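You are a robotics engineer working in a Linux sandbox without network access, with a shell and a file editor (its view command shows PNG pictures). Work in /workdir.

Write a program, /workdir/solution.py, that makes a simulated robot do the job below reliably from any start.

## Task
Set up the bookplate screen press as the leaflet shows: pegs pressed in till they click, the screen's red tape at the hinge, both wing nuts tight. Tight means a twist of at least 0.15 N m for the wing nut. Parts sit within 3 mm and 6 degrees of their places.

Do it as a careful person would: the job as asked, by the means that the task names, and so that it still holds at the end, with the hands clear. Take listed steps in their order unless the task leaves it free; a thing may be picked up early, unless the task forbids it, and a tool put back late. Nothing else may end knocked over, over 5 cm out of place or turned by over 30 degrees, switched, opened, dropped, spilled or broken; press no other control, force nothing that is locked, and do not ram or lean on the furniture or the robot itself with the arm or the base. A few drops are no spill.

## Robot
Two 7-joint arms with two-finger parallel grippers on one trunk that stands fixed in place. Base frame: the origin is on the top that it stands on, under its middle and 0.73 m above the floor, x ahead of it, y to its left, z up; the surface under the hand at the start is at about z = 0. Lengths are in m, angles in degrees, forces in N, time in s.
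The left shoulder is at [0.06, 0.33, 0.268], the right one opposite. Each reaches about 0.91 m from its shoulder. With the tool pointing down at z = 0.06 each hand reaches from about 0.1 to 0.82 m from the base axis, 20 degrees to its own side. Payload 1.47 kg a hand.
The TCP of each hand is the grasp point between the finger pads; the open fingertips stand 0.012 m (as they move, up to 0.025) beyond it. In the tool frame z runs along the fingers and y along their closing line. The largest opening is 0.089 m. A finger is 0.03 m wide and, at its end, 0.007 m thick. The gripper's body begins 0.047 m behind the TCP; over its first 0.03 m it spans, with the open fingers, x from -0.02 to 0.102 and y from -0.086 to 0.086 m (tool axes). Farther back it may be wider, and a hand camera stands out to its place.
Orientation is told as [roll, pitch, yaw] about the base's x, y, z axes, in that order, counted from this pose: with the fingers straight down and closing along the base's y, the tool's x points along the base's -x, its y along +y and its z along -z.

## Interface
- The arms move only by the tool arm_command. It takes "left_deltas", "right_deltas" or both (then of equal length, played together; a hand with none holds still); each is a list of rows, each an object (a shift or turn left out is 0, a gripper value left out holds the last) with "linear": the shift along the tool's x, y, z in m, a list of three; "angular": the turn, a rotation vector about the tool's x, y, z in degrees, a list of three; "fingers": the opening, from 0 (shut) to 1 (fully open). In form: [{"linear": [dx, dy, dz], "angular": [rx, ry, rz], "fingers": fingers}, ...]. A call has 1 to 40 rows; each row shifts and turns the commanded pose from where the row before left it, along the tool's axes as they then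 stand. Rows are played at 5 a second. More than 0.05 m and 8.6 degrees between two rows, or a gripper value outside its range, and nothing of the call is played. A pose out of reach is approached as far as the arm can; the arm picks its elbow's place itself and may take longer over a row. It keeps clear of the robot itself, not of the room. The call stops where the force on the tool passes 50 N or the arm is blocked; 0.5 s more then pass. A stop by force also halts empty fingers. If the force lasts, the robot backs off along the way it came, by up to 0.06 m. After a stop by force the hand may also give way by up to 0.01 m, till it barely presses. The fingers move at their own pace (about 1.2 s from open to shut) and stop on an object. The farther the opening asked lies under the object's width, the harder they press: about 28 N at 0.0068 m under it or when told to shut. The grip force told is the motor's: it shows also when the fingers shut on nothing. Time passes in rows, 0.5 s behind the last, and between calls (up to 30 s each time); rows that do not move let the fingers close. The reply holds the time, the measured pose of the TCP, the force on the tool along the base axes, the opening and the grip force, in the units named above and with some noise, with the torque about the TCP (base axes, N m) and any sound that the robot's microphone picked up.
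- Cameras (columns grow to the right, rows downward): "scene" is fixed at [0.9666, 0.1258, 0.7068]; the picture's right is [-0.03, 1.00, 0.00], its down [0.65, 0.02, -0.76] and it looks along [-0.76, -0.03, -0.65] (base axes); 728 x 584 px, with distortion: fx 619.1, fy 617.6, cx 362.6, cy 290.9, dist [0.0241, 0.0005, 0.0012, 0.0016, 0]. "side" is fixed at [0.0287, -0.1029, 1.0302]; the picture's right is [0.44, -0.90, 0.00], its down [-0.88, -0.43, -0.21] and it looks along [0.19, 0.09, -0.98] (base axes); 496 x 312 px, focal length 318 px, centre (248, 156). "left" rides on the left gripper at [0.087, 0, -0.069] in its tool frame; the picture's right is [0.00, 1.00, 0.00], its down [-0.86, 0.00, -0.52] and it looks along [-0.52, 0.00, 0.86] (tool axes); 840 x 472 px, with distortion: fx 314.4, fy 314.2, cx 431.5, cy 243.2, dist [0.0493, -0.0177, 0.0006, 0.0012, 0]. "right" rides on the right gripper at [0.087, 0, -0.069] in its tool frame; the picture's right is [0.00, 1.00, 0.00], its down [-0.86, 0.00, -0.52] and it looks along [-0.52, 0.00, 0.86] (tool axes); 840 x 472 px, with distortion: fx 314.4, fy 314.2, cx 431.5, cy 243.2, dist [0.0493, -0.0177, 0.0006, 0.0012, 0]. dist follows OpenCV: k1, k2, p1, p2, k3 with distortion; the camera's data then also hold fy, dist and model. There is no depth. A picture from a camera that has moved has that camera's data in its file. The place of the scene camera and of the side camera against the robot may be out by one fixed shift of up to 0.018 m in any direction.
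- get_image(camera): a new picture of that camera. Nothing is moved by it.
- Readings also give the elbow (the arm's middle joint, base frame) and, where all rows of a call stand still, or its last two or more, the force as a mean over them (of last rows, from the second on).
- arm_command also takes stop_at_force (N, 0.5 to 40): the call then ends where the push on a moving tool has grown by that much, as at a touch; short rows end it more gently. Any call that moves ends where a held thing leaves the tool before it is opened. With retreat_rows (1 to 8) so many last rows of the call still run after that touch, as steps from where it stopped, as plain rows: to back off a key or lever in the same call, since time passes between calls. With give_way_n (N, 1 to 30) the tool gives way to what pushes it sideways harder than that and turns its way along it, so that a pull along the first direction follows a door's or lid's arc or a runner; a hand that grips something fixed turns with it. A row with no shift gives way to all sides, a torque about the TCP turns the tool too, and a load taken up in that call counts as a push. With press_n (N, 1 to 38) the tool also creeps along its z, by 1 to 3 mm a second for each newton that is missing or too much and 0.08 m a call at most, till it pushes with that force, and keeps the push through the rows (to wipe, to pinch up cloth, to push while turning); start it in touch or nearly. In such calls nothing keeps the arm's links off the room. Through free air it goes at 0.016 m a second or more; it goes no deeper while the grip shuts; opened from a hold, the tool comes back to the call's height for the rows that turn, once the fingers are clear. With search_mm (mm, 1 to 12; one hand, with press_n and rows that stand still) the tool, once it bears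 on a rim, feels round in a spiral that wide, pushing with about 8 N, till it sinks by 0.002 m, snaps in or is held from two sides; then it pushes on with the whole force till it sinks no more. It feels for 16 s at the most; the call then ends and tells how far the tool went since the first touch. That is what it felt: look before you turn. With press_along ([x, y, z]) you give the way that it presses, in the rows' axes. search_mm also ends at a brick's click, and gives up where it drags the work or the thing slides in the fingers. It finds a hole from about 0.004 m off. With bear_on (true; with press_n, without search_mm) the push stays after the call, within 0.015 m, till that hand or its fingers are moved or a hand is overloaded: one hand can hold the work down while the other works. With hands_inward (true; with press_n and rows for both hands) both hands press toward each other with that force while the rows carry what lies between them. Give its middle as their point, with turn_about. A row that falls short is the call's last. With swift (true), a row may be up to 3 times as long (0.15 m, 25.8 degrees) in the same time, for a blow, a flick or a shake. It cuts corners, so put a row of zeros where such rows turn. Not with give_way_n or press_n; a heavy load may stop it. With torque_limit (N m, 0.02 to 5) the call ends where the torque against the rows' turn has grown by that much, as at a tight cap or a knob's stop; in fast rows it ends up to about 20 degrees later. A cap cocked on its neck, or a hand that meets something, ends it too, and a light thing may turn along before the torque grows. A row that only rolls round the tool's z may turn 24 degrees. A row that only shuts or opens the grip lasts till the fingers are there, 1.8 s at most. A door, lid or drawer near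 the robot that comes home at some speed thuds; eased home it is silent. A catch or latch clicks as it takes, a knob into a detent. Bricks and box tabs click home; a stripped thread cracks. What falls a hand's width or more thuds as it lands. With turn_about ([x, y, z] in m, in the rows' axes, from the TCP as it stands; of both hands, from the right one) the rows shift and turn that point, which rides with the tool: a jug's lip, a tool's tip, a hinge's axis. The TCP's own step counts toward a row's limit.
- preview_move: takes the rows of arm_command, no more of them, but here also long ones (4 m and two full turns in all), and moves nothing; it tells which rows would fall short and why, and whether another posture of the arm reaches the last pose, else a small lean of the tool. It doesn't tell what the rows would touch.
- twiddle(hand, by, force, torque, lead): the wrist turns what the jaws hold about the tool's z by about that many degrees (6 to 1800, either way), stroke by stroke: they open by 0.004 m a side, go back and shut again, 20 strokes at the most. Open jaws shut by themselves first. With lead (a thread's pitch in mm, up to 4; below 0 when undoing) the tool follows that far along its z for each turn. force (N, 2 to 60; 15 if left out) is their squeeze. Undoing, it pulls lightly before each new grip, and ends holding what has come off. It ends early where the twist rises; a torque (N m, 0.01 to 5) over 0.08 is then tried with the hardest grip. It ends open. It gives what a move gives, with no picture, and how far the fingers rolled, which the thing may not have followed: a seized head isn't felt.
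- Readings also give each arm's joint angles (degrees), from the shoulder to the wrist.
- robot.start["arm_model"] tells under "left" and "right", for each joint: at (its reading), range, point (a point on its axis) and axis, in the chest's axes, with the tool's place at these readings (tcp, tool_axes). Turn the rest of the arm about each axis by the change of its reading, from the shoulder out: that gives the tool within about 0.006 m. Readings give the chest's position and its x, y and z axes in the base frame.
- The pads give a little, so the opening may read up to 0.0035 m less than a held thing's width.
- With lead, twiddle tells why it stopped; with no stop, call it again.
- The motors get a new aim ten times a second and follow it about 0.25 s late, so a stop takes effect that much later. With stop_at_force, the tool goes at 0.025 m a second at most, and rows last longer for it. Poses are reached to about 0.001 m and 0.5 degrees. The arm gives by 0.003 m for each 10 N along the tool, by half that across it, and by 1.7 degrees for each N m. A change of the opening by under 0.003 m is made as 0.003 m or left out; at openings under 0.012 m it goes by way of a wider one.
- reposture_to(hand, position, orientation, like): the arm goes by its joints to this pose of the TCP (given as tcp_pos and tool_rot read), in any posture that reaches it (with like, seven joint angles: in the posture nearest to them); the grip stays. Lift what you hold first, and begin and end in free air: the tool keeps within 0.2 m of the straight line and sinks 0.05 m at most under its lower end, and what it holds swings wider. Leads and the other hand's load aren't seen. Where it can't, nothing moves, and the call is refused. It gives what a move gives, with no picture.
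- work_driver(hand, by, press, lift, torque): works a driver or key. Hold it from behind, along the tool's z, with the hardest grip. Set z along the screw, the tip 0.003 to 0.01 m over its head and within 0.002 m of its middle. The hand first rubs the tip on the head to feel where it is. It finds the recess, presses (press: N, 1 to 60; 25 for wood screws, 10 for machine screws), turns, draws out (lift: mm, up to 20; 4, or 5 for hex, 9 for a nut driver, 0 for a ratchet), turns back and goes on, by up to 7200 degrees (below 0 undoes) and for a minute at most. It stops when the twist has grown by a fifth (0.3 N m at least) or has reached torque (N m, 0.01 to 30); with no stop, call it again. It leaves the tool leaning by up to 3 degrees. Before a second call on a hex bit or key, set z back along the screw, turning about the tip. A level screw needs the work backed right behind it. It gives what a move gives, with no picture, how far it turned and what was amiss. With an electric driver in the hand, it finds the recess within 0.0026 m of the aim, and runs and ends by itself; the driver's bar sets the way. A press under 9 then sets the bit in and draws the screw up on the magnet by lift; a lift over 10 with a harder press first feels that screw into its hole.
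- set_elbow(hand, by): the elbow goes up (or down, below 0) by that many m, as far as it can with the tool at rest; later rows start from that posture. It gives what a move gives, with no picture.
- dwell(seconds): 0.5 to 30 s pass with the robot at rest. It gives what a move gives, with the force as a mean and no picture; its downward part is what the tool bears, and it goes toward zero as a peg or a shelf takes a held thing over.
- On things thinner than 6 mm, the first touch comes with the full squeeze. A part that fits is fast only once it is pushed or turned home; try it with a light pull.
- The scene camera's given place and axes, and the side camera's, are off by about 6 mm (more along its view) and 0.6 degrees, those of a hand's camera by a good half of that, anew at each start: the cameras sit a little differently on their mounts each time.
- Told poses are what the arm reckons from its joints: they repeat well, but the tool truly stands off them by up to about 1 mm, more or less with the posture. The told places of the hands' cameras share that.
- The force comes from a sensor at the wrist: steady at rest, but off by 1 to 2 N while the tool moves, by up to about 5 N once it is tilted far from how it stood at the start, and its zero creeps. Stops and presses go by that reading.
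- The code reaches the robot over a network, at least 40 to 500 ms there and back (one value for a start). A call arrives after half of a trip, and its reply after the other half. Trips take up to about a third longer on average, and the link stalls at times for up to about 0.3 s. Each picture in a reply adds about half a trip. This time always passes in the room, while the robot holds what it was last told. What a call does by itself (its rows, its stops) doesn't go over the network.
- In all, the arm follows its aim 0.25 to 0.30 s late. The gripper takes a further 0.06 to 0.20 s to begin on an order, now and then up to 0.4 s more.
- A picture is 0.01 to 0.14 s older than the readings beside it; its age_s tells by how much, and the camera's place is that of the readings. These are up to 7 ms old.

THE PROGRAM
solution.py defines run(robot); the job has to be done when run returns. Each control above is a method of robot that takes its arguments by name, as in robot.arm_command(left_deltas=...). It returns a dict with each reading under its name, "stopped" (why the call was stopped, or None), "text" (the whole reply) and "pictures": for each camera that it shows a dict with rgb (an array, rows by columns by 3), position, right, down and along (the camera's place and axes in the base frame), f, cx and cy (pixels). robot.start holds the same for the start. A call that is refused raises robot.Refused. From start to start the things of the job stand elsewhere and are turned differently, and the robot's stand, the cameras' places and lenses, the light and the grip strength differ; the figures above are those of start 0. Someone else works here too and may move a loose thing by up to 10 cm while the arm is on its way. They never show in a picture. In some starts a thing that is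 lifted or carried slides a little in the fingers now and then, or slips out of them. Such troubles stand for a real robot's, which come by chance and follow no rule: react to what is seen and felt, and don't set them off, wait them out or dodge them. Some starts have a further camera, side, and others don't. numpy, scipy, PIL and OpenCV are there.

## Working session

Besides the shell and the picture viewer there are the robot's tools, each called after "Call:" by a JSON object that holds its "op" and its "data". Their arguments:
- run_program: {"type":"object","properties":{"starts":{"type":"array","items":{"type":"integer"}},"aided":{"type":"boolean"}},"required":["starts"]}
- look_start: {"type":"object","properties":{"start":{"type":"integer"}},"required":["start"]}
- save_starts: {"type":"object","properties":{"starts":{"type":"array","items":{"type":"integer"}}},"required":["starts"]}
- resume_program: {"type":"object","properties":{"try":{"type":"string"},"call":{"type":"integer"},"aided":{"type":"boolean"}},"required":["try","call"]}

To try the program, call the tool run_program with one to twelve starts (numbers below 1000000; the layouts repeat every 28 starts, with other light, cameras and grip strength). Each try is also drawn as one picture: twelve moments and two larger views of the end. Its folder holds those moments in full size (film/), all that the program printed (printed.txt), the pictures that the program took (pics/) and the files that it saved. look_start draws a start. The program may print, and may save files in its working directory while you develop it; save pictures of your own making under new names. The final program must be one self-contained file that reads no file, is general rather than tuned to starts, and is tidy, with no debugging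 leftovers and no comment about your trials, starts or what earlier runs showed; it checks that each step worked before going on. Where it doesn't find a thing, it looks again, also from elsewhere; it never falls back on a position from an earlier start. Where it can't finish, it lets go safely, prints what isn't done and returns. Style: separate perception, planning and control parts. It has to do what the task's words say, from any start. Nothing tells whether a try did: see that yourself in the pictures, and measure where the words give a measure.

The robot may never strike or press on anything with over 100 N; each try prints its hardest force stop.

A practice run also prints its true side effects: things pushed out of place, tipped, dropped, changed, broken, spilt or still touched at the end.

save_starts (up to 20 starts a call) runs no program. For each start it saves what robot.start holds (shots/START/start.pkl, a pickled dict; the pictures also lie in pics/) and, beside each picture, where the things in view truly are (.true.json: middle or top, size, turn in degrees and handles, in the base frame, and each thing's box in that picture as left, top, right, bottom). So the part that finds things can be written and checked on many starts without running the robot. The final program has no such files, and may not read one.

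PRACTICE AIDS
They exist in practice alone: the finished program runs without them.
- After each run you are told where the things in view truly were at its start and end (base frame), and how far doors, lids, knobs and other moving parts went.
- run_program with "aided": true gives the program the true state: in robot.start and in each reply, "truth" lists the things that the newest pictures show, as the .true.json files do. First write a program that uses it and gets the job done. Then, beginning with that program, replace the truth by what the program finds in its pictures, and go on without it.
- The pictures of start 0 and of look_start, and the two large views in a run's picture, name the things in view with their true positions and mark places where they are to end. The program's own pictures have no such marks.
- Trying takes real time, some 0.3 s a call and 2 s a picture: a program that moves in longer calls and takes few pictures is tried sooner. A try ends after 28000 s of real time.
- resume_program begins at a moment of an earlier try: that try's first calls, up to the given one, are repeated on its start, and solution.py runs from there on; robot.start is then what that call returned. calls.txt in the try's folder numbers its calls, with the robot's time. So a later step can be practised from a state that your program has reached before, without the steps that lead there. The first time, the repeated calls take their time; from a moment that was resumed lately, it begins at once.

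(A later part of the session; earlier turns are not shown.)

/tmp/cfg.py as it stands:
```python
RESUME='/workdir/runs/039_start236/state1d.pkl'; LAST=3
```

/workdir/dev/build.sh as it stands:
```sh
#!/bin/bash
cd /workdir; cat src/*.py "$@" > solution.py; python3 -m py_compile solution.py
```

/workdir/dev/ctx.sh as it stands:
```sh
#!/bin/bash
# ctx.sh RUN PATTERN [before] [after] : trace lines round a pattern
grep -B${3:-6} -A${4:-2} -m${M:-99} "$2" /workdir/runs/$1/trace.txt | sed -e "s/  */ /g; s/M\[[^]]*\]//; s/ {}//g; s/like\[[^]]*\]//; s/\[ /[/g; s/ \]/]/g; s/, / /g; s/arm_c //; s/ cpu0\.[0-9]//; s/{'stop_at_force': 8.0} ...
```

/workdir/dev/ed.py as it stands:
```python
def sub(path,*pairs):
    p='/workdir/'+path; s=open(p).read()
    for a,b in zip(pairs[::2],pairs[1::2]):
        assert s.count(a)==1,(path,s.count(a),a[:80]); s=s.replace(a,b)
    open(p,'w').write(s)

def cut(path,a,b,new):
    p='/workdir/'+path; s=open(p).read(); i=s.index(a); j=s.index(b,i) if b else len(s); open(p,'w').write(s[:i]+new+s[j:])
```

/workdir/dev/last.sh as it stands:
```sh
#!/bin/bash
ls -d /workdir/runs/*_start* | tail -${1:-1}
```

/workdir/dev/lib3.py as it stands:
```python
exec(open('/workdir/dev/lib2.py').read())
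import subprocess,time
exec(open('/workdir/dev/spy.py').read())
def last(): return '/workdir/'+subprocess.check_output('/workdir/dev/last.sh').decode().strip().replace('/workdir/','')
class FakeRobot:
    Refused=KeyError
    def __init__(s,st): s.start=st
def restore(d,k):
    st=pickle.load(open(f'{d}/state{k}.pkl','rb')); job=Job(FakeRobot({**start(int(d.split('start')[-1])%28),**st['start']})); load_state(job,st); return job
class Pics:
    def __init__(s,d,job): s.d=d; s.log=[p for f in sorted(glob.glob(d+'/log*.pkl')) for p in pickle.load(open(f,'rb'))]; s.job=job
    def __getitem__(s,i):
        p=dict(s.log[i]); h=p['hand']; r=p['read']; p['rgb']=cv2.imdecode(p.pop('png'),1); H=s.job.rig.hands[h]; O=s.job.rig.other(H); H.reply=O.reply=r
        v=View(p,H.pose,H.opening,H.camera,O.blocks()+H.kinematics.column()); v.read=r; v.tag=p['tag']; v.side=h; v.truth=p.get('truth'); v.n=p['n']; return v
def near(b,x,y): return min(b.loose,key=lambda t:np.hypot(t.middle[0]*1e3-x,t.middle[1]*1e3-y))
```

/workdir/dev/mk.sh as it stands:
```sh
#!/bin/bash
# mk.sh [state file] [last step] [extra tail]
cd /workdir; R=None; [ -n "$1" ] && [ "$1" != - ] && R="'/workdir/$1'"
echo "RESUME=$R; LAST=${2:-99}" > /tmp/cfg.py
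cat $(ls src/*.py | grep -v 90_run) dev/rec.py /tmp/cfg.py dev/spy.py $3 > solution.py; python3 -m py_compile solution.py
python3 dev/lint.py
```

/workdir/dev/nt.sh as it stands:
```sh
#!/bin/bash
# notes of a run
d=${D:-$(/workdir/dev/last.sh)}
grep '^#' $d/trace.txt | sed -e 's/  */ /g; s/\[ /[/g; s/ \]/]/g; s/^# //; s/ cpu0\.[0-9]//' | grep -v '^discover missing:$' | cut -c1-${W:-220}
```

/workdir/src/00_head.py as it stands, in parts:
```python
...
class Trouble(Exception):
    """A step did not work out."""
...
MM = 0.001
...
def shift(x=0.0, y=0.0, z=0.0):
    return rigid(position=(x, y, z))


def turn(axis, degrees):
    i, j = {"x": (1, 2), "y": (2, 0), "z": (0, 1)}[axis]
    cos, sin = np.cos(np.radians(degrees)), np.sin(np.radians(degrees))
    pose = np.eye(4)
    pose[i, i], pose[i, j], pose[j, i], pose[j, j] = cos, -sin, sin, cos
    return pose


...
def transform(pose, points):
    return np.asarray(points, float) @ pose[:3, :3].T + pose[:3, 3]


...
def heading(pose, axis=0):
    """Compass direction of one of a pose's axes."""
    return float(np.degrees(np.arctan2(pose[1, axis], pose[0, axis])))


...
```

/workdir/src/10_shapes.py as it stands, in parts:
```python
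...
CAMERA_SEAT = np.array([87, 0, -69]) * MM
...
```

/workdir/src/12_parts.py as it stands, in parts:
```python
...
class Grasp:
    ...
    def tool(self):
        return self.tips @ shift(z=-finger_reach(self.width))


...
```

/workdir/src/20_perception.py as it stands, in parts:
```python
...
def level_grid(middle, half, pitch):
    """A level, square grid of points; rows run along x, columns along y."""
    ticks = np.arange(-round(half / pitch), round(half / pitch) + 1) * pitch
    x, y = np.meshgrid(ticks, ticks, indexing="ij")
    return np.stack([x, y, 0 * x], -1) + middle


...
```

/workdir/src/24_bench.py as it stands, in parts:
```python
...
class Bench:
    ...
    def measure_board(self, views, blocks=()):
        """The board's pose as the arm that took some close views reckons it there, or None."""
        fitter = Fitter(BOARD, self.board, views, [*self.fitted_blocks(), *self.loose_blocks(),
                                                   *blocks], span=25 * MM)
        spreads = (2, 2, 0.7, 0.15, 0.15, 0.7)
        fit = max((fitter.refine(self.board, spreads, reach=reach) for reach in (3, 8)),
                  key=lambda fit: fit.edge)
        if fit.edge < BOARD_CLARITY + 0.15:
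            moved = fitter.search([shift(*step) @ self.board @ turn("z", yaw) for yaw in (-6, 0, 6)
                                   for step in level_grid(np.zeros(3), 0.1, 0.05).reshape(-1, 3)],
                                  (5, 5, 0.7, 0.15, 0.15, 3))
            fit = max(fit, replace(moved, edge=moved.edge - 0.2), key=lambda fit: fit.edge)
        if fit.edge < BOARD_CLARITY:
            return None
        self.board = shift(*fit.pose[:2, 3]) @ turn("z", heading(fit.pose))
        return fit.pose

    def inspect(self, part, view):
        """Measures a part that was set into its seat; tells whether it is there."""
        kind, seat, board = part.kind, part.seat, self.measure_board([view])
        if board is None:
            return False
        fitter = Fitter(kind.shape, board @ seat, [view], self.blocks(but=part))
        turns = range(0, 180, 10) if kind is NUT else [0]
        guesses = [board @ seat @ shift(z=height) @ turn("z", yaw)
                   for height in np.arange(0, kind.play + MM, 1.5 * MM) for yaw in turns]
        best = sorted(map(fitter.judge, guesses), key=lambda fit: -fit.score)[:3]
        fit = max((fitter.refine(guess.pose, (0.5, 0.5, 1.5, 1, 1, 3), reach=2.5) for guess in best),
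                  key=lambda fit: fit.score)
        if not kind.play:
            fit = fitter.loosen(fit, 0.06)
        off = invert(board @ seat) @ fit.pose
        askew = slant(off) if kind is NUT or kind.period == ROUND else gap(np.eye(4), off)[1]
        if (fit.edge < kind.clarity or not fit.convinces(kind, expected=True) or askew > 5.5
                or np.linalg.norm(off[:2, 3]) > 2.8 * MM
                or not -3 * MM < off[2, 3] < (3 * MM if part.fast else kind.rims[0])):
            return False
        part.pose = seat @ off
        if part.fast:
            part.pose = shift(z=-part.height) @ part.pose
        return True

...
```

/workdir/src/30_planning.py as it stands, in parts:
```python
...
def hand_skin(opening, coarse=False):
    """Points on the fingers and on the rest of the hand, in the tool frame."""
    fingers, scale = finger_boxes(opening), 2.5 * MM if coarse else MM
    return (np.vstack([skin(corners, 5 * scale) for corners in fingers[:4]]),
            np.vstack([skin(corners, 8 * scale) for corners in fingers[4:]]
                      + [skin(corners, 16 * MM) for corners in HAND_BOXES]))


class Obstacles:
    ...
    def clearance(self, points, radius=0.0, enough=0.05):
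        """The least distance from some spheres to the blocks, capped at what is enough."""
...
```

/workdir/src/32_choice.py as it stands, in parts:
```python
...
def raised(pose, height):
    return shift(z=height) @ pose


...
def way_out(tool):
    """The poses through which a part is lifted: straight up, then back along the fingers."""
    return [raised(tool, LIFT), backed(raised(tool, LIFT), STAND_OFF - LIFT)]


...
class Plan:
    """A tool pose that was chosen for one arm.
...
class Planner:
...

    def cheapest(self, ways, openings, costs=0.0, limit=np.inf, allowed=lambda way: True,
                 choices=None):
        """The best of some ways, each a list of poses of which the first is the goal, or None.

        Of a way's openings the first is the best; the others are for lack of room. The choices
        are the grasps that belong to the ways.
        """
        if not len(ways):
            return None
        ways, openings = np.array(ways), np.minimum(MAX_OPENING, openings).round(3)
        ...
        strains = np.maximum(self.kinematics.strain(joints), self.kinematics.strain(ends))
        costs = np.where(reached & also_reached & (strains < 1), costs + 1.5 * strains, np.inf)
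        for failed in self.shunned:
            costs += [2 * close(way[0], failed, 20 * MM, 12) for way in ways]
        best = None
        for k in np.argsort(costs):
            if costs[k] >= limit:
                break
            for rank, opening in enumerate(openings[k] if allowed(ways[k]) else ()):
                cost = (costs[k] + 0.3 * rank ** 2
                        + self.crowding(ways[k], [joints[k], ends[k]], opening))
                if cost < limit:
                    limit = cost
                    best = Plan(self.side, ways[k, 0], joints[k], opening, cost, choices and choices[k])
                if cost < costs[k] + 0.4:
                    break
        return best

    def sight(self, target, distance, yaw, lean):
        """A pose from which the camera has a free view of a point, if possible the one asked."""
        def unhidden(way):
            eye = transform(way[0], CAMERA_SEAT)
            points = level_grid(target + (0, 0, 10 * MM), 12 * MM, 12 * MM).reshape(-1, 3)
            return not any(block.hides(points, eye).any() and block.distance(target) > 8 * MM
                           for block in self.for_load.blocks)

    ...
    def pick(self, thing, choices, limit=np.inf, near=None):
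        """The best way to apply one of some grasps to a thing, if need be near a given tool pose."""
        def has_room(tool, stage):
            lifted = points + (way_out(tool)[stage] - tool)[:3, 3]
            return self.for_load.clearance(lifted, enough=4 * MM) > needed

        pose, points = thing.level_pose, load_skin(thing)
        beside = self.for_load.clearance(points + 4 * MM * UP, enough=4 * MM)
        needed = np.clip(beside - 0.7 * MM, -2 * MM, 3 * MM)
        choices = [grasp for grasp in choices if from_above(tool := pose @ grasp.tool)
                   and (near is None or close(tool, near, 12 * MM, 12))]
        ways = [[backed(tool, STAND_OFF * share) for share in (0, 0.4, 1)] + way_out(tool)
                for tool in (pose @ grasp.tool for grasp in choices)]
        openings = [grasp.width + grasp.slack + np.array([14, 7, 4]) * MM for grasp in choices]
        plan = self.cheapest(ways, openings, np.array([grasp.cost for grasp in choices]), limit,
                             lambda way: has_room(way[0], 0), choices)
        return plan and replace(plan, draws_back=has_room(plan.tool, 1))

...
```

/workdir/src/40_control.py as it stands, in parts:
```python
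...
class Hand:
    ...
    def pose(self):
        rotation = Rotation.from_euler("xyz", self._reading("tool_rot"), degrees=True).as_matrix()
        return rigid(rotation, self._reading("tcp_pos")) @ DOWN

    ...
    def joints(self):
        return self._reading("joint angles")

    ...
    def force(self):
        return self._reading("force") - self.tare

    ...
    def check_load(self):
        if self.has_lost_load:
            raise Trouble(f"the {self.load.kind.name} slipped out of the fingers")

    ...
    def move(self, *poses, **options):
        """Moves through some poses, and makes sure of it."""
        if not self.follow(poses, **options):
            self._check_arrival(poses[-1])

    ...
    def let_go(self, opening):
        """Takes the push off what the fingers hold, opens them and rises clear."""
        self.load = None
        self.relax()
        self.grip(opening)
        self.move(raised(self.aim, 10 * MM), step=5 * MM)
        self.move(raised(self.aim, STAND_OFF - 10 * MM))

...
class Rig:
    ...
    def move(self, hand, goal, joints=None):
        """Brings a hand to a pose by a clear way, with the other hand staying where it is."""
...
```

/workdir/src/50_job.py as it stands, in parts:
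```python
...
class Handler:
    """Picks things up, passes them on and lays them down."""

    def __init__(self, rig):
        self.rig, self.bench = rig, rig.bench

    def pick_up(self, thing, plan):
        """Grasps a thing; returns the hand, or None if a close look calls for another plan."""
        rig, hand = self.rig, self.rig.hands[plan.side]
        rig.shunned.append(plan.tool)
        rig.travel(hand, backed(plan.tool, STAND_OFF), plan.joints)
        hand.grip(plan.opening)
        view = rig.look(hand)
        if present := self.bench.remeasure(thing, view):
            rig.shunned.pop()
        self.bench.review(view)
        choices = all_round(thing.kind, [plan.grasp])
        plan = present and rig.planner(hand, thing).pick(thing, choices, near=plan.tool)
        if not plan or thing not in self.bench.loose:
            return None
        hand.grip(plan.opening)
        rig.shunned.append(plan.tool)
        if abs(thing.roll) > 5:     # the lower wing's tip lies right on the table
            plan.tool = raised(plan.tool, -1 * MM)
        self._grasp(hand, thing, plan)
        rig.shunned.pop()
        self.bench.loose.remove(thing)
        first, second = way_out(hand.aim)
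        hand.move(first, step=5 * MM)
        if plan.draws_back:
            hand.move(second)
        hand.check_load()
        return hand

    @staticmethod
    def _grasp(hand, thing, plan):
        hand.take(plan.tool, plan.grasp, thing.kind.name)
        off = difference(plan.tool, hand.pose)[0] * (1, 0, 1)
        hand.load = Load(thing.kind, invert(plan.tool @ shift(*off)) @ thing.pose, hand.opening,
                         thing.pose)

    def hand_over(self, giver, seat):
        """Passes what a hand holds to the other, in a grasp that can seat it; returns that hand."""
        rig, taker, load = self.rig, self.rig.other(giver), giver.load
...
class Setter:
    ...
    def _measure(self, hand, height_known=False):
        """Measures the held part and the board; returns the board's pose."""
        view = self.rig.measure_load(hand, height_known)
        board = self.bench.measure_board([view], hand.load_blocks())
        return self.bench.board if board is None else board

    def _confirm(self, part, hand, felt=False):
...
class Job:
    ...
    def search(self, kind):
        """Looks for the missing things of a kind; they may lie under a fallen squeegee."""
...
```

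Call:
{"op": "resume_program", "data": {"try": "runs/039_start236", "call": 135, "aided": true}}

```text
start 236: the program ran to its end; ended at 3632 s after 2755 calls; force stops 0; side effects: none; picture: runs/040_start236/film.png
truly, at the start (base frame, m): teal platen middle [0.34, 0.504, 0.006], turned -114.0 degrees; bookplate screen middle [0.406, 0.259, 0.01], turned -92.0 degrees; red clamp jaw middle [0.16, 0.016, 0.005], turned -71.0 degrees; white spacer middle [0.207, -0.328, 0.005], turned -108.0 degrees; red clamp jaw middle [0.198, 0.148, 0.005], turned -163.0 degrees; white spacer middle [0.47, -0.124, 0.005], turned 8.0 degrees; small squeegee middle [0.523, -0.251, 0.026], turned 84.0 degrees; yellow register peg middle [0.335, -0.139, 0.016], turned -94.0 degrees; yellow register peg middle [0.331, -0.183, 0.016], turned -94.0 degrees; yellow register peg middle [0.328, -0.227, 0.016], turned -94.0 degrees; black rest peg middle [0.166, -0.169, 0.008], turned 87.0 degrees; black rest peg middle [0.12, -0.096, 0.008], turned -99.0 degrees; wing nut middle [0.518, -0.111, 0.01], turned -66.0 degrees; wing nut middle [0.498, -0.198, 0.007], turned 142.0 degrees; hinge bar middle [0.427, 0.03, 0.034], turned to -0.0 degrees (shut 0.0, open 70.0); screen press board middle [0.356, 0.02, 0.02], turned -90.0 degrees
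truly, at the end (base frame, m): teal platen middle [0.34, 0.504, 0.006], turned -114.0 degrees; bookplate screen middle [0.406, 0.259, 0.01], turned -92.0 degrees; red clamp jaw middle [0.16, 0.016, 0.005], turned -71.0 degrees; red clamp jaw middle [0.198, 0.148, 0.005], turned -163.0 degrees; white spacer middle [0.47, -0.124, 0.005], turned 8.0 degrees; small squeegee middle [0.523, -0.251, 0.026], turned 84.0 degrees; yellow register peg middle [0.361, -0.228, 0.007], turned 67.0 degrees; yellow register peg middle [0.183, -0.067, 0.012], turned 77.0 degrees; yellow register peg middle [0.586, -0.153, 0.007], turned -2.0 degrees; black rest peg middle [0.166, -0.169, 0.008], turned 87.0 degrees; black rest peg middle [0.12, -0.096, 0.008], turned -99.0 degrees; wing nut middle [0.518, -0.111, 0.01], turned -66.0 degrees; wing nut middle [0.498, -0.198, 0.007], turned 142.0 degrees; jaw rest middle [0.257, 0.25, 0.013], turned -90.0 degrees; peg rack middle [0.311, -0.227, 0.011], turned -96.0 degrees
truly, parts that move: hinge bar turns from 0 (shut) to 70 (open) degrees: -0 at the start, -0 to -0 on the way, -0 at the end
yellow peg 2: the yellow peg slipped out of the fingers
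yellow peg 2: the fingers did not close on the yellow peg
yellow peg 2: the fingers did not close on the yellow peg
yellow peg 2: the left hand did not reach its goal
yellow peg 2: the yellow peg did not go into its place
yellow peg 2: the yellow peg did not go into its place
yellow peg 2: the yellow peg did not go into its place
yellow peg 2: the yellow peg did not go into its place
yellow peg 2: the yellow peg did not go into its place
yellow peg 2: the yellow peg did not go into its place
yellow peg 2: the yellow peg did not go into its place
yellow peg 2: the yellow peg did not go into its place
yellow peg 2: the yellow peg did not go into its place
yellow peg 2: the yellow peg did not go into its place
yellow peg 2: the yellow peg did not go into its place
yellow peg 2: the yellow peg did not go into its place
GAVE UP yellow peg 2
real 3089s cpu 119s
```

```bash
cd /workdir && D=runs/040_start236 W=150 dev/nt.sh | grep -v "^route\|^measure_board" | awk 'NR<=75'
```

```text
STEP 2 yellow peg 2
discover yellow peg[365. 1. 27.]0.97 missing:
PICK yellow peg [365.4 1.1 26.8] left cost0.5 slant0 open20
remeasure yellow peg True [0.1 -0.3 -0.1][0.2 -0.9 0.] sc0.97>1.11 TRUE d[0.3 0.2 -0.5] y-84.0 t90
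HANDOVER
PRINT yellow peg 2: the yellow peg slipped out of the fingers
discover yellow peg[355. 58. 36.]1.37 missing: cpu1.1
PICK yellow peg [354.6 57.7 35.6] left cost0.0 slant0 open28
remeasure yellow peg True [-8.9 -1.4 0.][-0. 0.2 -0.8] sc1.37>1.04 TRUE d[-9.3 0.4 13.6] y80.0 t0
PRINT yellow peg 2: the fingers did not close on the yellow peg
PICK yellow peg [345.7 56.4 35.6] left cost0.0 slant0 open28
remeasure yellow peg True [8.3 0.3 -0.8][179.8 -0.4 0.7] sc1.04>0.80 TRUE d[-1. 0.5 9.4] y80.0 t0
remeasure yellow peg True [-0.1 -0. -0.2][-0.3 0.4 1.1] sc0.80>0.80 TRUE d[-1.1 0.5 9.6] y80.0 t0
discover missing:yellow peg cpu1.9
remeasure yellow peg True [4.9 -1.3 -0.5][-179.4 3.4 -1.1] sc0.80>1.20 TRUE d[3.8 1.6 13.5] y80.0 t0
PICK yellow peg [358.8 57.6 35.5] left cost0.0 slant0 open28
remeasure yellow peg True [-13.6 -5.5 3.2][-5.4 0.2 -0.2] sc1.20>0.85 TRUE d[-9.8 -3.7 16.7] y80.0 t0
remeasure yellow peg True [0. -0.1 0.1][-0.2 -0.2 1.4] sc0.85>0.97 TRUE d[-9.8 -3.7 16.9] y80.0 t0
PICK yellow peg [345.2 52.3 38.9] right cost0.0 slant6 open28
remeasure yellow peg True [0.7 3.6 -2.9][5.5 0.3 -1.6] sc0.97>0.99 TRUE d[-9.2 -0.5 13.6] y80.0 t0
PRINT yellow peg 2: the fingers did not close on the yellow peg
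PICK yellow peg [345.8 55.5 35.6] left cost0.0 slant0 open28
remeasure yellow peg True [7. 1.2 -13.5][0.9 7.2 -1.8] sc0.99>1.04 TRUE d[-2.1 0.6 0.1] y80.0 t0
PICK yellow peg [352.9 56.6 22.1] left cost0.2 slant8 open28
remeasure yellow peg True [0.4 -0.1 -1.5][-0.1 0.1 0.6] sc1.04>1.18 TRUE d[-1.9 0.5 -1.5] y80.0 t0
PRINT yellow peg 2: the left hand did not reach its goal
LAYDOWN
lower limit2.0 above3.1 off[0. -0.] F[-0.7 -0.9 2.8] click0
remeasure yellow peg True [-3.6 -13.1 -7.8][87.6 -1.4 8.8] sc0.00>1.21 TRUE d[1.4 0.7 -0.4] y-2.0 t90
PICK yellow peg [331.7 -182.8 16.] left cost0.0 slant0 open28
forget yellow peg [331.7 -182.8 16.]
remeasure yellow peg False [0. 0. 0.][0. 0. 0.] sc1.19>1.19 TRUE d[9.7 20.2 -0.] y-96.0 t0
forget peg rack [321.4 -206.3 11.]
discover yellow peg[322. -204. 16.]1.16 peg rack[311. -227. 10.]1.14 missing:
PICK yellow peg [322.1 -203.6 15.6] left cost0.0 slant0 open28
remeasure yellow peg True [0. 0.2 -0.1][0.1 -0. 0.1] sc1.16>1.16 TRUE d[0.1 -0.4 -0.5] y-96.0 t0
fit_load yellow peg v1 (False,) [0.1 -0.3 0.2][-0. 0.1 -0.] TRUE d[-0.3 -0.3 0.] y84.0 t0
lower limit5.0 above10.0 off[0. 0.4] F[-0.2 0.3 5.7] click0
fit_load yellow peg v1 (np.True_,) [-0.8 0. -0.][-0. 0.1 -0.] TRUE d[1. -0.1 0.6] y84.0 t0
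lower limit5.0 above9.8 off[-0.1 -0.] F[-0.9 0.8 5.4] click0
lower limit5.0 above9.9 off[0.2 0.] F[0. 0.1 7.] click0
lower limit5.0 above9.9 off[-0.1 0.] F[-0.4 -0.2 6.8] click0
lower limit5.0 above9.7 off[0.7 -0.1] F[-0.2 -0.3 6.7] click0
lower limit5.0 above9.7 off[0. -0.] F[-0.8 1. 7.7] click0
lower limit5.0 above9.6 off[-0.1 0.1] F[-0.9 1.1 7.4] click0
lower limit5.0 above9.6 off[0.4 0.3] F[-1.9 1.3 8.8] click0
fit_load yellow peg v1 (np.True_,) [0.6 0.1 0.][0. -0. 0.] TRUE d[0. -0.3 0.3] y84.0 t1
lower limit5.0 above9.5 off[0.1 -0.1] F[-0.6 1.1 7.9] click0
lower limit12.0 above9.5 off[-0.1 0.2] F[-0.9 -0.5 13.2] click0
lower limit5.0 above9.6 off[0.2 0.1] F[-0.8 1.2 7.6] click0
lower limit5.0 above9.5 off[0.1 0.3] F[-0.6 0.9 7.9] click0
lower limit12.0 above9.5 off[-0.2 0.5] F[0.3 0.6 13.5] click0
lower limit5.0 above9.5 off[0.2 0.2] F[-0.1 -0.4 6.7] click0
lower limit12.0 above9.5 off[0.1 0.2] F[0.5 0.8 13.1] click0
lower limit5.0 above9.5 off[0.1 0.4] F[-0.6 1.3 7.3] click0
lower limit12.0 above9.5 off[-0. 0.6] F[-0.5 0.6 13.8] click0
lower limit5.0 above9.2 off[-0.3 0.] F[-0.6 -0.3 7.3] click0
lower limit12.0 above9.2 off[-0.5 0.2] F[0.4 -0.1 12.5] click0
lower limit5.0 above9.4 off[0.5 -0.4] F[-0.3 0.7 5.6] click0
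lower limit12.0 above9.4 off[0.3 -0.1] F[-0.9 -0.8 13.] click0
fit_load yellow peg v1 (np.False_,) [0. 0.2 0.6][-0.1 0.2 0.] TRUE d[0.3 -0.2 -0.6] y83.0 t0
lower limit5.0 above9.8 off[0.1 -0.3] F[-1.2 1.5 5.2] click0
lower limit5.0 above9.9 off[0.8 -0.1] F[-1.8 0.3 5.1] click0
lower limit5.0 above9.7 off[-0.2 0.2] F[-0.5 0.2 5.3] click0
lower limit5.0 above9.5 off[0.2 -0.2] F[-0.4 1.1 7.9] click0
lower limit5.0 above9.7 off[0. 0.1] F[-1.5 0.5 6.8] click0
lower limit5.0 above9.6 off[0. 0.] F[-0.9 1.3 7.7] click0
PRINT yellow peg 2: the yellow peg did not go into its place
LAYDOWN
lower limit2.0 above-0.8 off[-0. -0.4] F[0. 1.3 4.1] click0
remeasure yellow peg True [0.4 0.1 0.2][-0.1 0.2 0.9] sc0.00>1.20 TRUE d[0.6 0. -0.2] y-97.0 t0
PICK yellow peg [407.6 -217. 11.8] left cost0.0 slant0 open28
remeasure yellow peg True [-0.3 0.1 0.2][-0. 0.4 0.6] sc1.20>1.20 TRUE d[0.3 0.1 -0.] y-97.0 t0
fit_load yellow peg v1 (False,) [0.1 0.2 -0.3][-0.1 -0. 0.] TRUE d[0.7 0.1 0.5] y-99.0 t1
lower limit5.0 above10.0 off[0.1 -0.5] F[-0.6 1. 7.9] click0
```

```bash
cd /workdir && M=1 W=150 dev/ctx.sh 040_start236 "STEP 2" 0 62 | grep -v "route\|dwell" | sed "s/{'head.*//"; D=runs/040_start236 W=150 dev/nt.sh | grep "^measure_board" | head -12
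```

```text
# STEP 2 yellow peg 2
137 224.7 repos l 0 p[371.5 11.9 151.3] r[-2.4 1.0 69.3] F[-0.6 -0.1 -0.7] w0.0/23.0 q[45 -1 1 132 0 46 -65] 
138 227.1 repos l 0 p[368.8 20.7 184.] r[0.0 4.9 137.4] F[-0.3 -0.4 -0.4] w0.0/22.4 q[41 -6 4 133 0 49 2] 
140 PIC l #0
# discover yellow peg[365. 1. 27.]0.97 missing:
# PICK yellow peg [365.4 1.1 26.8] left cost0.5 slant0 open20
141 232.9 repos l 0 p[347.1 -1.5 91.9] r[-0.1 0.3 -172.1] F[-0.2 0.2 -0.4] w0.0/22.6 q[42 6 7 134 -2 40 58] 
142 234.4 l 1 p[346.9 -1.7 91.8] r[-0.1 0.3 -172.2] F[-0.5 0.3 -0.5] w19.8/0.0 q[42 6 7 134 -2 39 58] 
144 PIC l #1
# remeasure yellow peg True [0.1 -0.3 -0.1][0.2 -0.9 0.] sc0.97>1.11 TRUE d[0.3 0.2 -0.5] y-84.0 t90
# discover missing:
145 237.9 l 1 p[346.9 -1.8 91.9] r[0.0 -0.2 -173.2] F[-0.5 0.2 -0.5] w19.8/0.2 q[42 6 7 134 -1 40 56] 
146 240.4 l 8 saf p[346.9 -1.3 55.] r[-0.1 -0.2 -173.2] F[-0.4 -0.1 -0.7] w19.8/0.0 q[48 11 2 135 0 34 56] 
147 241.7 l 2 saf p[347. -1.4 46.4] r[-0.1 -0.2 -173.2] F[-0.5 0.1 -0.6] w19.8/0.1 q[48 13 2 135 0 32 56] 
148 243.4 l 1 p[347.4 -4.3 47.6] r[0.3 -0.1 -173.3] F[0.9 -5.5 -0.5] w6.1/27.7 q[48 13 2 135 0 32 56] 
149 245.1 l 4 p[346.6 0.1 63.5] r[-0.1 0.1 -173.2] F[1.0 1.5 -12.7] w6.1/27.9 q[48 10 2 135 -1 35 56] 
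150 246.2 l 1 p[346.2 -1.2 91.4] r[-0.2 0.0 -173.3] F[0.1 0.9 -14.7] w6.1/28.0 q[47 6 2 134 -1 40 56] 
# HANDOVER
151 248.4 repos l 0 p[348.4 -3.8 139.1] r[0.4 0.3 -173.2] F[-0.9 0.6 -1.6] w0.0/22.9 q[47 1 2 131 0 47 56] {'stopped': 'e held thing left the tool; th
# PRINT yellow peg 2: the yellow peg slipped out of the fingers
153 252.6 l 9 saf p[348.4 -3.7 183.7] r[0.5 0.4 -173.3] F[-0.5 0.1 -0.5] w0.0/22.1 q[47 -3 2 128 0 54 56] 
154 255.6 repos l 0 p[358.9 -10.2 183.] r[-0.1 4.8 -84.9] F[-0.4 0.3 -0.7] w0.0/22.6 q[45 3 5 121 -3 61 147] 
156 PIC l #2
# discover yellow peg[355. 58. 36.]1.37 missing: cpu1.1
# PICK yellow peg [354.6 57.7 35.6] left cost0.0 slant0 open28
157 261.9 repos l 0 p[360.1 11. 157.5] r[-3.3 -0.2 -176.7] F[-0.4 0.6 -0.9] w0.0/23.4 q[42 1 6 128 -2 54 52] 
158 264.9 repos l 0 p[358.4 33. 132.6] r[0.4 -1.7 91.2] F[-0.3 0.4 -0.6] w0.0/23.1 q[39 0 6 134 -1 48 -43] 
159 267.8 repos l 0 p[354.6 58. 109.1] r[0.2 0.0 0.0] F[-0.3 0.2 -0.6] w0.0/21.9 q[38 -2 5 141 0 41 -137] 
160 269.5 l 1 p[354.5 57.8 109.2] r[0.2 0.0 0.1] F[-0.4 0.1 -0.3] w28.2/0.1 q[38 -2 5 141 0 41 -137] 
162 PIC l #3
# remeasure yellow peg True [-8.9 -1.4 0.][-0. 0.2 -0.8] sc1.37>1.04 TRUE d[-9.3 0.4 13.6] y80.0 t0
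# discover missing:
163 272.9 l 1 p[346. 56.7 108.9] r[0.2 0.0 -0.7] F[-0.2 0.1 -0.4] w28.2/0.1 q[38 -3 5 142 0 41 -137] 
164 275.4 l 8 saf p[345.8 56.2 72.5] r[0.2 0.0 -0.6] F[-0.4 0.0 -0.7] w28.2/0.0 q[38 2 6 144 -1 34 -136] 
165 276.7 l 2 saf p[345.7 56.4 64.1] r[0.2 0.1 -0.6] F[-0.1 -0.1 -0.7] w28.2/0.0 q[38 3 6 144 -1 33 -136] 
166 278.2 l 1 p[345.7 56.4 64.3] r[0.2 0.0 -0.6] F[-0.2 0.2 -0.6] w0.0/22.6 q[38 3 6 144 -1 33 -136] 
167 279.9 l 1 p[345.7 56.4 64.2] r[0.2 0.0 -0.6] F[-0.2 0.3 -0.2] w28.2/0.1 q[38 3 6 144 -1 33 -136] 
# PRINT yellow peg 2: the fingers did not close on the yellow peg
168 282.8 l 9 saf p[345.8 56.1 109.6] r[0.2 0.0 -0.7] F[-0.4 0.2 -0.6] w28.2/0.0 q[38 -3 6 142 0 41 -137] 
# PICK yellow peg [345.7 56.4 35.6] left cost0.0 slant0 open28
169 284.5 repos l 0 p[346.1 56.4 109.4] r[0.2 0.0 14.0] F[-0.2 0.2 -0.6] w28.2/0.1 q[37 -3 6 142 0 41 -123] 
171 PIC l #4
# remeasure yellow peg True [8.3 0.3 -0.8][179.8 -0.4 0.7] sc1.04>0.80 TRUE d[-1. 0.5 9.4] y80.0 t0
# remeasure yellow peg True [-0.1 -0. -0.2][-0.3 0.4 1.1] sc0.80>0.80 TRUE d[-1.1 0.5 9.6] y80.0 t0
# discover missing:yellow peg cpu1.9
172 292.3 repos l 0 p[335.1 53.6 124.5] r[-2.6 -0.4 101.9] F[-0.5 0.2 -0.5] w28.2/0.1 q[41 -7 5 143 -3 42 -30] 
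173 295.2 repos l 0 p[323. 51.2 139.3] r[-0.1 5.1 -170.0] F[-0.4 -0.2 -0.6] w28.2/0.1 q[43 -11 6 145 -5 43 62] 
175 PIC l #5
# remeasure yellow peg True [4.9 -1.3 -0.5][-179.4 3.4 -1.1] sc0.80>1.20 TRUE d[3.8 1.6 13.5] y80.0 t0
measure_board NONE cpu1.5
measure_board NONE cpu1.6
measure_board NONE cpu1.5
measure_board NONE cpu1.3
measure_board NONE cpu1.8
measure_board NONE cpu1.6
measure_board NONE cpu1.3
measure_board NONE cpu1.7
measure_board NONE cpu1.5
measure_board NONE cpu1.6
measure_board NONE cpu1.6
measure_board NONE cpu1.5
```

View /workdir/runs/040_start236/film.png

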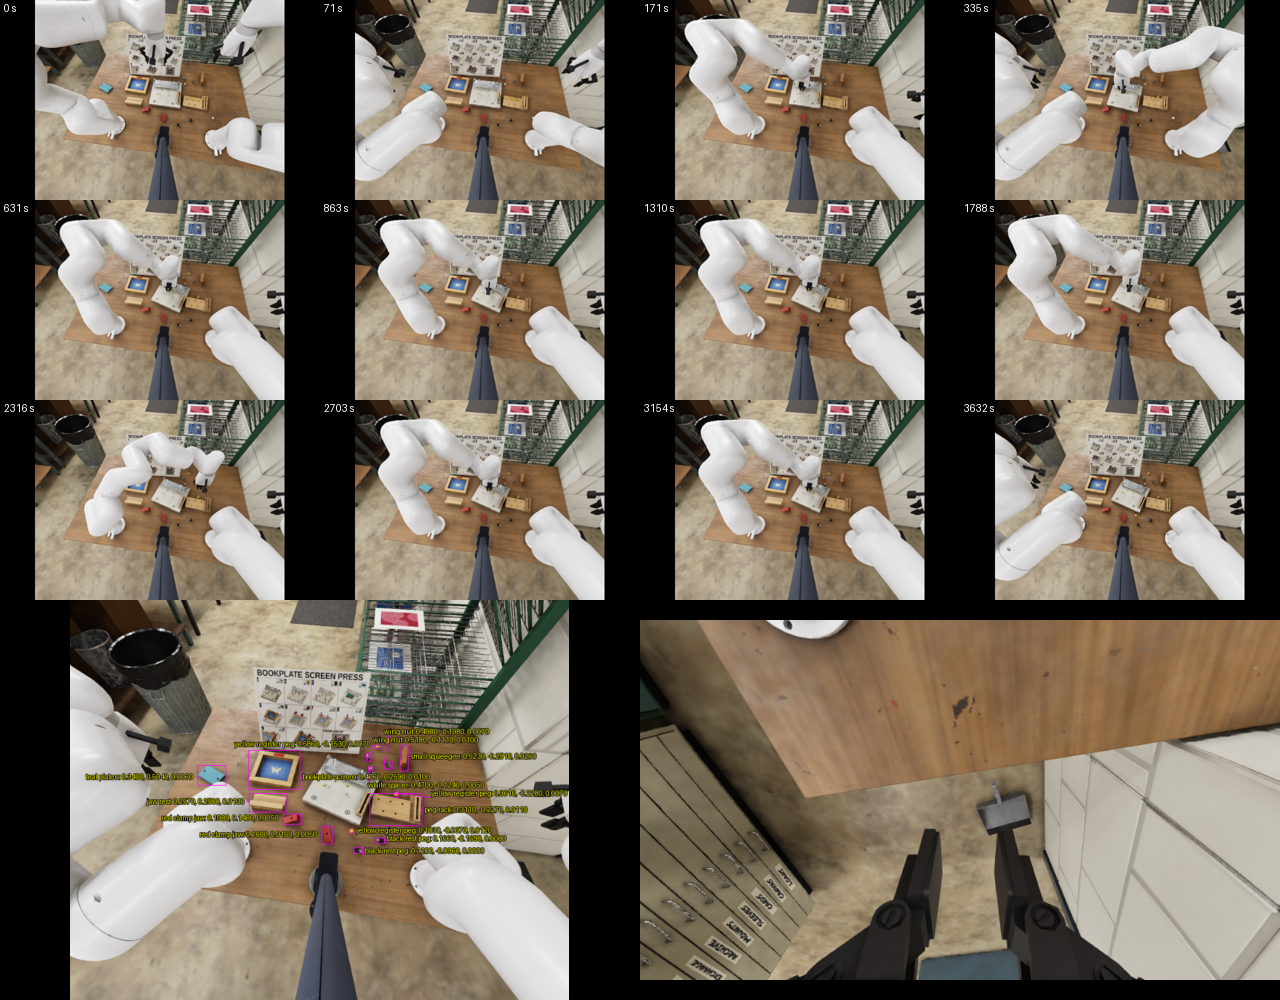

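```bash
cd /workdir && grep -c "measure_board NONE" runs/0[23]*/trace.txt | grep -v ":0"; cat > /tmp/st2.py <<'E'
import re,glob,collections,sys
import numpy as np
R=collections.defaultdict(list); E=[]
for f in sorted(sum((glob.glob(f'/workdir/runs/{a}_*/trace.txt') for a in sys.argv[1:]),[])):
    L=open(f).read().split('\n'); kind=None; st=0
    for i,l in enumerate(L):
        if m:=re.search(r'measure_board .* e(\S+)',l): E.append((float(m[1]),f.split('/')[-2],i))
        if m:=re.match(r'# PICK (.*?) \[',l): kind=m[1]; st=0
        elif kind and (m:=re.search(r'F\[(.*?)\].* w(\S+)/(\S+)',l)):
            F=np.array(m[1].replace(',',' ').split(),float)
            if st==2: R[kind].append((F[2],np.hypot(*F[:2]),F[2]-t[2],np.linalg.norm(F-t))); kind=None
            elif st==1 and float(m[3])>15: st=2
            elif 'dwell' in l: t=F; st=1
for k,v in R.items(): print(k,len(v),np.min(v,0).round(1),np.max(v,0).round(1))
print(len(E),sorted(E)[:12])
E
python3 /tmp/st2.py 033 035 038 039; sed -n 1,81p src/10_shapes.py; grep -n "def spot_board" -A32 src/20_perception.py
```

```text
yellow peg 156 [-1.   0.  -0.6  0. ] [1.2 1.6 0.4 0.8]
black peg 116 [-1.3  0.  -0.9  0. ] [1.2 1.5 0.3 0.9]
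platen 54 [-2.1  0.1 -1.3  0.4] [0.9 3.2 0.  1.4]
screen 52 [-2.2  0.1 -2.2  0.4] [-0.3  1.2 -0.4  2.2]
jaw 140 [-2.4  0.  -2.5  0.1] [18.8  8.  19.4 20.6]
spacer 122 [-1.2  0.1 -0.7  0. ] [1.3 1.8 0.6 1.2]
wing nut 121 [-1.6  0.1 -0.8  0. ] [1.2 1.8 0.5 0.9]
squeegee 53 [-2.3  0.1 -1.3  0.1] [0.6 1.5 0.1 1.3]
1706 [(0.48, '033_start192', 875), (0.5, '039_start245', 531), (0.51, '033_start192', 812), (0.52, '038_start230', 573), (0.53, '039_start245', 896), (0.54, '033_start192', 800), (0.54, '038_start234', 2400), (0.54, '039_start245', 581), (0.56, '039_start245', 875), (0.57, '038_start230', 593), (0.58, '033_start192', 941), (0.58, '035_start212', 502)]


# ======================================================================================
# Dimensions
# ======================================================================================

# ---- The robot

MAX_OPENING = 89 * MM
PAD_HALF_WIDTH = 15.5 * MM
CAMERA_SEAT = np.array([87, 0, -69]) * MM
HAND_BOXES = [box((-24, 24), (-53, 53), (-65, -42)),
              box((-37, 37), (-55, 55), (-150, -65)),
              box((72, 103), (-18, 18), (-112, -61)),
              box((37, 72), (-18, 18), (-130, -85)),
              box((-55, -37), (-16, 16), (-122, -82))]
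MAST = [Block.around(np.eye(4), box((-2, 2), (-2, 2), (-50, 0)), 47 * MM),
        Block.around(np.eye(4), box((-100, 70), (-25, 25), (88, 108))),
        Block.around(np.eye(4), box((-32, 32), (-32, 32), (30, 90))),
        Block.around(shift(z=0.1) @ turn("y", -12), box((-18, 18), (-16, 16), (0, 900)))]
TABLE = Block.around(np.eye(4), box((-500, 1000), (-1000, 1000), (-100, 0)))


def finger_reach(opening):
    """How far the fingertips stand beyond the TCP; they swing on 55 mm links."""
    return 25.4 * MM - 55 * MM + np.sqrt((55 * MM) ** 2 - (opening / 2 - 9 * MM) ** 2)


def finger_boxes(opening):
    """Pad, backing and knuckle of both fingers in the tool frame."""
    side, tip = opening / 2 / MM, finger_reach(opening) / MM
    return [box(x, sign * (side + np.array(y)), tip + np.array(z))
            for x, y, z in (((-15.5, 15.5), (0, 7), (-42, 0)),
                            ((-9, 9), (7, 13), (-50, -8)),
                            ((-15, 15), (0, 19), (-70, -42)),
                            ((-12, 12), (19, 50 - side / 5), (-88, -56)))
            for sign in (1, -1)]


# ---- The press board. Its frame lies on the table under the middle of the hinge; x points from
# the pegs to the hinge.

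BOARD_TOP = 20 * MM
YELLOW_HOLES = np.array([(-85, 25, 20), (-85, -25, 20), (-122, 54, 20)]) * MM
BLACK_HOLES = np.array([(-187, 68, 20), (-187, -68, 20)]) * MM
RINGS = np.vstack([YELLOW_HOLES, BLACK_HOLES])
RING_RADIUS = 8.15 * MM
STUDS = np.array([(-32, 55, 0), (-32, -55, 0)]) * MM
SLOT = np.array([-132, -110, 20]) * MM
TABLE_TOP = box((-530, 270), (-610, 610), [0])


def board_shape():
    solids = [box((-212.2, 10.3), (-125.1, 105.2), (0, 19.9)),
              box((-65, -3), (-89, 89), (31, 34)),
              box((-46, -42.7), (-89, 89), (34, 43)),
              box((-183.8, -80.2), (-121, -99), (20, 32.1)),
              np.vstack([box((-178, -86), (-113.6, -106.4), [32.1]), SLOT + (0, 0, 12.2 * MM)])]
    for side in (1, -1):
        solids += [box((-65, -46), (side * 86, side * 89), (34, 43)),
                   box((-21.5, -6.5), (side * 39, side * 42), (34, 41)),
                   box((-21.5, -6.5), (side * 68, side * 71), (34, 41)),
                   box((-7, 7), (side * 90.2, side * 101), (20, 39.5)),
                   drum(2.8, (34, 84), (-32, side * 55), 12),
                   drum(2.8, (20, 26), (-122, side * 36), 12)]
    solids += [spot(radius, 20, ring[:2]) for ring in RINGS / MM for radius in (3, 7.1, 9.3)]
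    return Shape(3, *[(None, corners) for corners in solids])


BOARD = board_shape()

# ---- The leaflet. Its frame lies under the middle of its lower edge; x points away from the press.

LEAFLET_LEAN = turn("y", 30)
LEAFLET_HALF_WIDTH = 210 * MM


def leaflet_blocks(pose, half_width=LEAFLET_HALF_WIDTH):
    across = (-half_width / MM, half_width / MM)
    return [Block.around(pose @ LEAFLET_LEAN, box((0, 90), across, (0, 307))),
            Block.around(pose, box((0, 195), across, (0, 8)))]
172:def spot_board(view):
173-    """The rough pose of the empty board from the pattern of its rings, or None."""
174-    pitch = 1 * MM
175-    grid = level_grid(np.r_[view.eye[:2], BOARD_TOP], 0.33, pitch)
176-    match = ring_match(view, grid, pitch) * (view.sample(view.free, grid) > 0.99)
177-    match = np.clip(cv2.dilate(match, disc(2)) - 0.3, 0, 0.35)
178-    middle, best = RINGS.mean(0) * (1, 1, 0), (0, None)
179-    for yaw in range(-40, 41, 2):
180-        steps = np.rint(transform(turn("z", yaw), RINGS - middle)[:, :2] / pitch).astype(int)
181-        total = cv2.blur(sum(np.roll(match, -step, (0, 1)) for step in steps), (3, 3))
182-        if total.max() > best[0]:
183-            place = grid.reshape(-1, 3)[total.argmax()] * (1, 1, 0)
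184-            best = (total.max(), shift(*place) @ turn("z", yaw) @ shift(*-middle))
185-    return best[1] if best[0] > 1.1 else None
186-
187-
188-def measure_ring(view, guess):
189-    """The pixel of the middle of the ring near a point, or None."""
190-    pitch = 0.5 * MM
191-    grid = level_grid(guess, 24 * MM, pitch)
192-    match = ring_match(view, grid, pitch)
193-    if match.max() < 0.55:
194-        return None
195-    middle = grid.reshape(-1, 3)[match.argmax()].copy()
196-    angles = np.linspace(0, 2 * np.pi, 48, endpoint=False)
197-    spokes = np.c_[np.cos(angles), np.sin(angles), 0 * angles]
198-    radii = RING_RADIUS + np.linspace(-3, 3, 61) * MM
199-    for _ in range(3):
200-        profiles = view.sample(view.rgb[..., 2], middle + spokes[:, None] * radii[:, None])
201-        ink = np.percentile(profiles, 80, axis=1)[:, None] - profiles
202-        ink = np.maximum(ink - 0.25 * ink.max(1, keepdims=True), 1e-6)
203-        found = (ink * radii).sum(1) / ink.sum(1)
204-        design = spokes + (0, 0, 1)
```

```bash
cd /workdir && cat > /tmp/e.py <<'E'
import sys; sys.path.insert(0,'/workdir/dev')
from ed import sub
sub('src/32_choice.py',
'''    def cheapest(self, ways, openings, costs=0.0, limit=np.inf, allowed=lambda way: True,
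                 choices=None):''',
'''    def cheapest(self, ways, openings, costs=0.0, limit=np.inf, allowed=lambda tool, grasp: True,
                 choices=None):''',
'''            for rank, opening in enumerate(openings[k] if allowed(ways[k]) else ()):
''','''            tool, grasp = ways[k, 0], choices and choices[k]
            for rank, opening in enumerate(openings[k] if allowed(tool, grasp) else ()):
''',
'''                    limit = cost
                    best = Plan(self.side, ways[k, 0], joints[k], opening, cost, choices and choices[k])
''','''                    best, limit = Plan(self.side, tool, joints[k], opening, cost, grasp), cost
''',
'''        def unhidden(way):
            eye = transform(way[0], CAMERA_SEAT)''','''        def unhidden(tool, _):
            eye = transform(tool, CAMERA_SEAT)''',
'''        """The best way to apply one of some grasps to a thing, if need be near a given tool pose."""
''','''        """The best way to apply one of some grasps to a thing, if need be near a tool pose."""
''',
'''enough=4 * MM) > needed

''','''enough=4 * MM) > needed

        def takes_it_alone(tool, grasp):
            shut = transform(raised(tool, 2.5 * MM), hand_skin(round(grasp.width, 3))[0])
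            return self.for_hand.clearance(shut, enough=2 * MM) > 0.8 * MM and has_room(tool, 0)

''',
'''                             lambda way: has_room(way[0], 0), choices)''','''                             takes_it_alone, choices)''')
sub('src/50_job.py',
'''        self._grasp(hand, thing, plan)
        rig.shunned.pop()
        self.bench.loose.remove(thing)
        first, second = way_out(hand.aim)
        hand.move(first, step=5 * MM)
        if plan.draws_back:
            hand.move(second)
        hand.check_load()
        return hand
''','''        self._grasp(hand, thing, plan)
        self._lift(hand, thing, plan)
        rig.shunned.pop()
        return hand

    def _lift(self, hand, thing, plan):
        """Lifts a grasped thing; it is put back if something heavy comes along."""
        start, (first, second) = hand.aim, way_out(hand.aim)
        self.bench.loose.remove(thing)
        hand.move(first, step=5 * MM)
        if hand.force[2] < -self.HEAVIEST:
            hand.move(start, step=5 * MM)
            self.bench.loose.append(thing)
            hand.let_go(plan.opening)
            raise Trouble(f"the {thing.kind.name} is caught on something")
        if plan.draws_back:
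            hand.move(second)
        hand.check_load()
''',
'''    """Picks things up, passes them on and lays them down."""
''','''    """Picks things up, passes them on and lays them down."""
    HEAVIEST = 6.0
''',
'''        return self.bench.board if board is None else board
''','''        if board is None:
            raise Trouble("the press board does not show")
        return board
''')
sub('src/24_bench.py',
'''            moved = fitter.search([shift(*step) @ self.board @ turn("z", yaw) for yaw in (-6, 0, 6)
                                   for step in level_grid(np.zeros(3), 0.1, 0.05).reshape(-1, 3)],
                                  (5, 5, 0.7, 0.15, 0.15, 3))
''','''            guesses = [shift(*step) @ self.board @ turn("z", yaw) for yaw in range(-24, 25, 6)
                       for step in level_grid(np.zeros(3), 0.1, 0.05).reshape(-1, 3)]
            moved = fitter.search(guesses, (5, 5, 0.7, 0.15, 0.15, 3))
''')
E
python3 /tmp/e.py; dev/build.sh; cat > /tmp/t.py <<'E'
exec(open('/workdir/dev/lib3.py').read())
job=restore('/workdir/runs/039_start236','1d'); P=Pics('/workdir/runs/040_start236',job); b=job.bench; B=b.board.copy()
print(len(P.log))
for i in range(8,40,2):
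    v=P[i]; b.board=B.copy(); t=time.time(); r=b.measure_board([v]); print(i,(v.tool[:3,3]*1e3).round(),None if r is None else ((r[:3,3]*1e3).round(1),round(heading(r),1)),round(time.time()-t,1))
E
export OMP_NUM_THREADS=1; python3 /tmp/t.py
```

```text
84
8 [346.  56. 109.] (array([437. ,  22.5,  -0. ]), -5.9) 3.2
10 [ 578. -166.   88.] None 3.4
12 [ 322. -203.   90.] (array([448.7, -40.1,   0.4]), -17.9) 3.9
14 [372.   5.  63.] (array([449.8, -40.7,  -0.1]), -18.0) 3.4
16 [372.   5.  63.] (array([449.6, -40.7,   0.1]), -18.0) 3.4
18 [ 408. -217.   86.] (array([448.7, -41. ,  -0.1]), -18.1) 3.6
20 [372.   5.  63.] (array([449.5, -41. ,   0.2]), -18.0) 3.4
22 [372.   5.  62.] (array([449.4, -40.9,   0.1]), -18.0) 3.5
24 [182. -67.  85.] (array([449.4, -40. ,  -0. ]), -18.0) 3.1
26 [372.   4.  62.] (array([449.6, -41. ,   0.1]), -18.0) 3.2
28 [372.   4.  62.] (array([449.8, -41. ,   0.2]), -18.0) 3.4
30 [ 406. -217.   84.] (array([448.7, -40.7,  -0.1]), -18.1) 4.4
32 [372.   5.  63.] (array([449.7, -41. ,   0.1]), -18.0) 3.5
34 [372.   4.  63.] (array([449.4, -41. ,  -0.2]), -18.0) 3.1
36 [186. -66.  89.] (array([449.6, -39.8,  -0.1]), -18.0) 3.2
38 [371.   4.  66.] (array([450.5, -39.3,   0.1]), -17.4) 3.0
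```

```bash
cd /workdir && dev/mk.sh runs/039_start236/state1d.pkl 3 >/dev/null
```

```text
(no output)
```

Call:
{"op": "resume_program", "data": {"try": "runs/039_start236", "call": 135, "aided": true}}

```text
start 236: the program ran to its end; ended at 463 s after 163 calls; force stops 0; side effects: none; picture: runs/041_start236/film.png
truly, at the start (base frame, m): teal platen middle [0.34, 0.504, 0.006], turned -114.0 degrees; bookplate screen middle [0.406, 0.259, 0.01], turned -92.0 degrees; red clamp jaw middle [0.16, 0.016, 0.005], turned -71.0 degrees; white spacer middle [0.207, -0.328, 0.005], turned -108.0 degrees; red clamp jaw middle [0.198, 0.148, 0.005], turned -163.0 degrees; white spacer middle [0.47, -0.124, 0.005], turned 8.0 degrees; small squeegee middle [0.523, -0.251, 0.026], turned 84.0 degrees; yellow register peg middle [0.335, -0.139, 0.016], turned -94.0 degrees; yellow register peg middle [0.331, -0.183, 0.016], turned -94.0 degrees; yellow register peg middle [0.328, -0.227, 0.016], turned -94.0 degrees; black rest peg middle [0.166, -0.169, 0.008], turned 87.0 degrees; black rest peg middle [0.12, -0.096, 0.008], turned -99.0 degrees; wing nut middle [0.518, -0.111, 0.01], turned -66.0 degrees; wing nut middle [0.498, -0.198, 0.007], turned 142.0 degrees; hinge bar middle [0.427, 0.03, 0.034], turned to -0.0 degrees (shut 0.0, open 70.0); screen press board middle [0.356, 0.02, 0.02], turned -90.0 degrees
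truly, at the end (base frame, m): teal platen middle [0.34, 0.504, 0.006], turned -114.0 degrees; bookplate screen middle [0.406, 0.259, 0.01], turned -92.0 degrees; red clamp jaw middle [0.16, 0.016, 0.005], turned -71.0 degrees; red clamp jaw middle [0.198, 0.148, 0.005], turned -163.0 degrees; white spacer middle [0.47, -0.124, 0.005], turned 8.0 degrees; small squeegee middle [0.523, -0.251, 0.026], turned 84.0 degrees; yellow register peg middle [0.335, 0.084, 0.022], turned 12.0 degrees; yellow register peg middle [0.372, 0.005, 0.022], turned 85.0 degrees; yellow register peg middle [0.372, 0.055, 0.022], turned 86.0 degrees; black rest peg middle [0.166, -0.169, 0.008], turned 87.0 degrees; black rest peg middle [0.12, -0.096, 0.008], turned -99.0 degrees; wing nut middle [0.518, -0.111, 0.01], turned -66.0 degrees; wing nut middle [0.498, -0.198, 0.007], turned 142.0 degrees; jaw rest middle [0.257, 0.25, 0.013], turned -90.0 degrees; peg rack middle [0.322, -0.206, 0.011], turned -94.0 degrees
truly, parts that move: hinge bar turns from 0 (shut) to 70 (open) degrees: -0 at the start, -0 to -0 on the way, -0 at the end
real 193s cpu 9s
```

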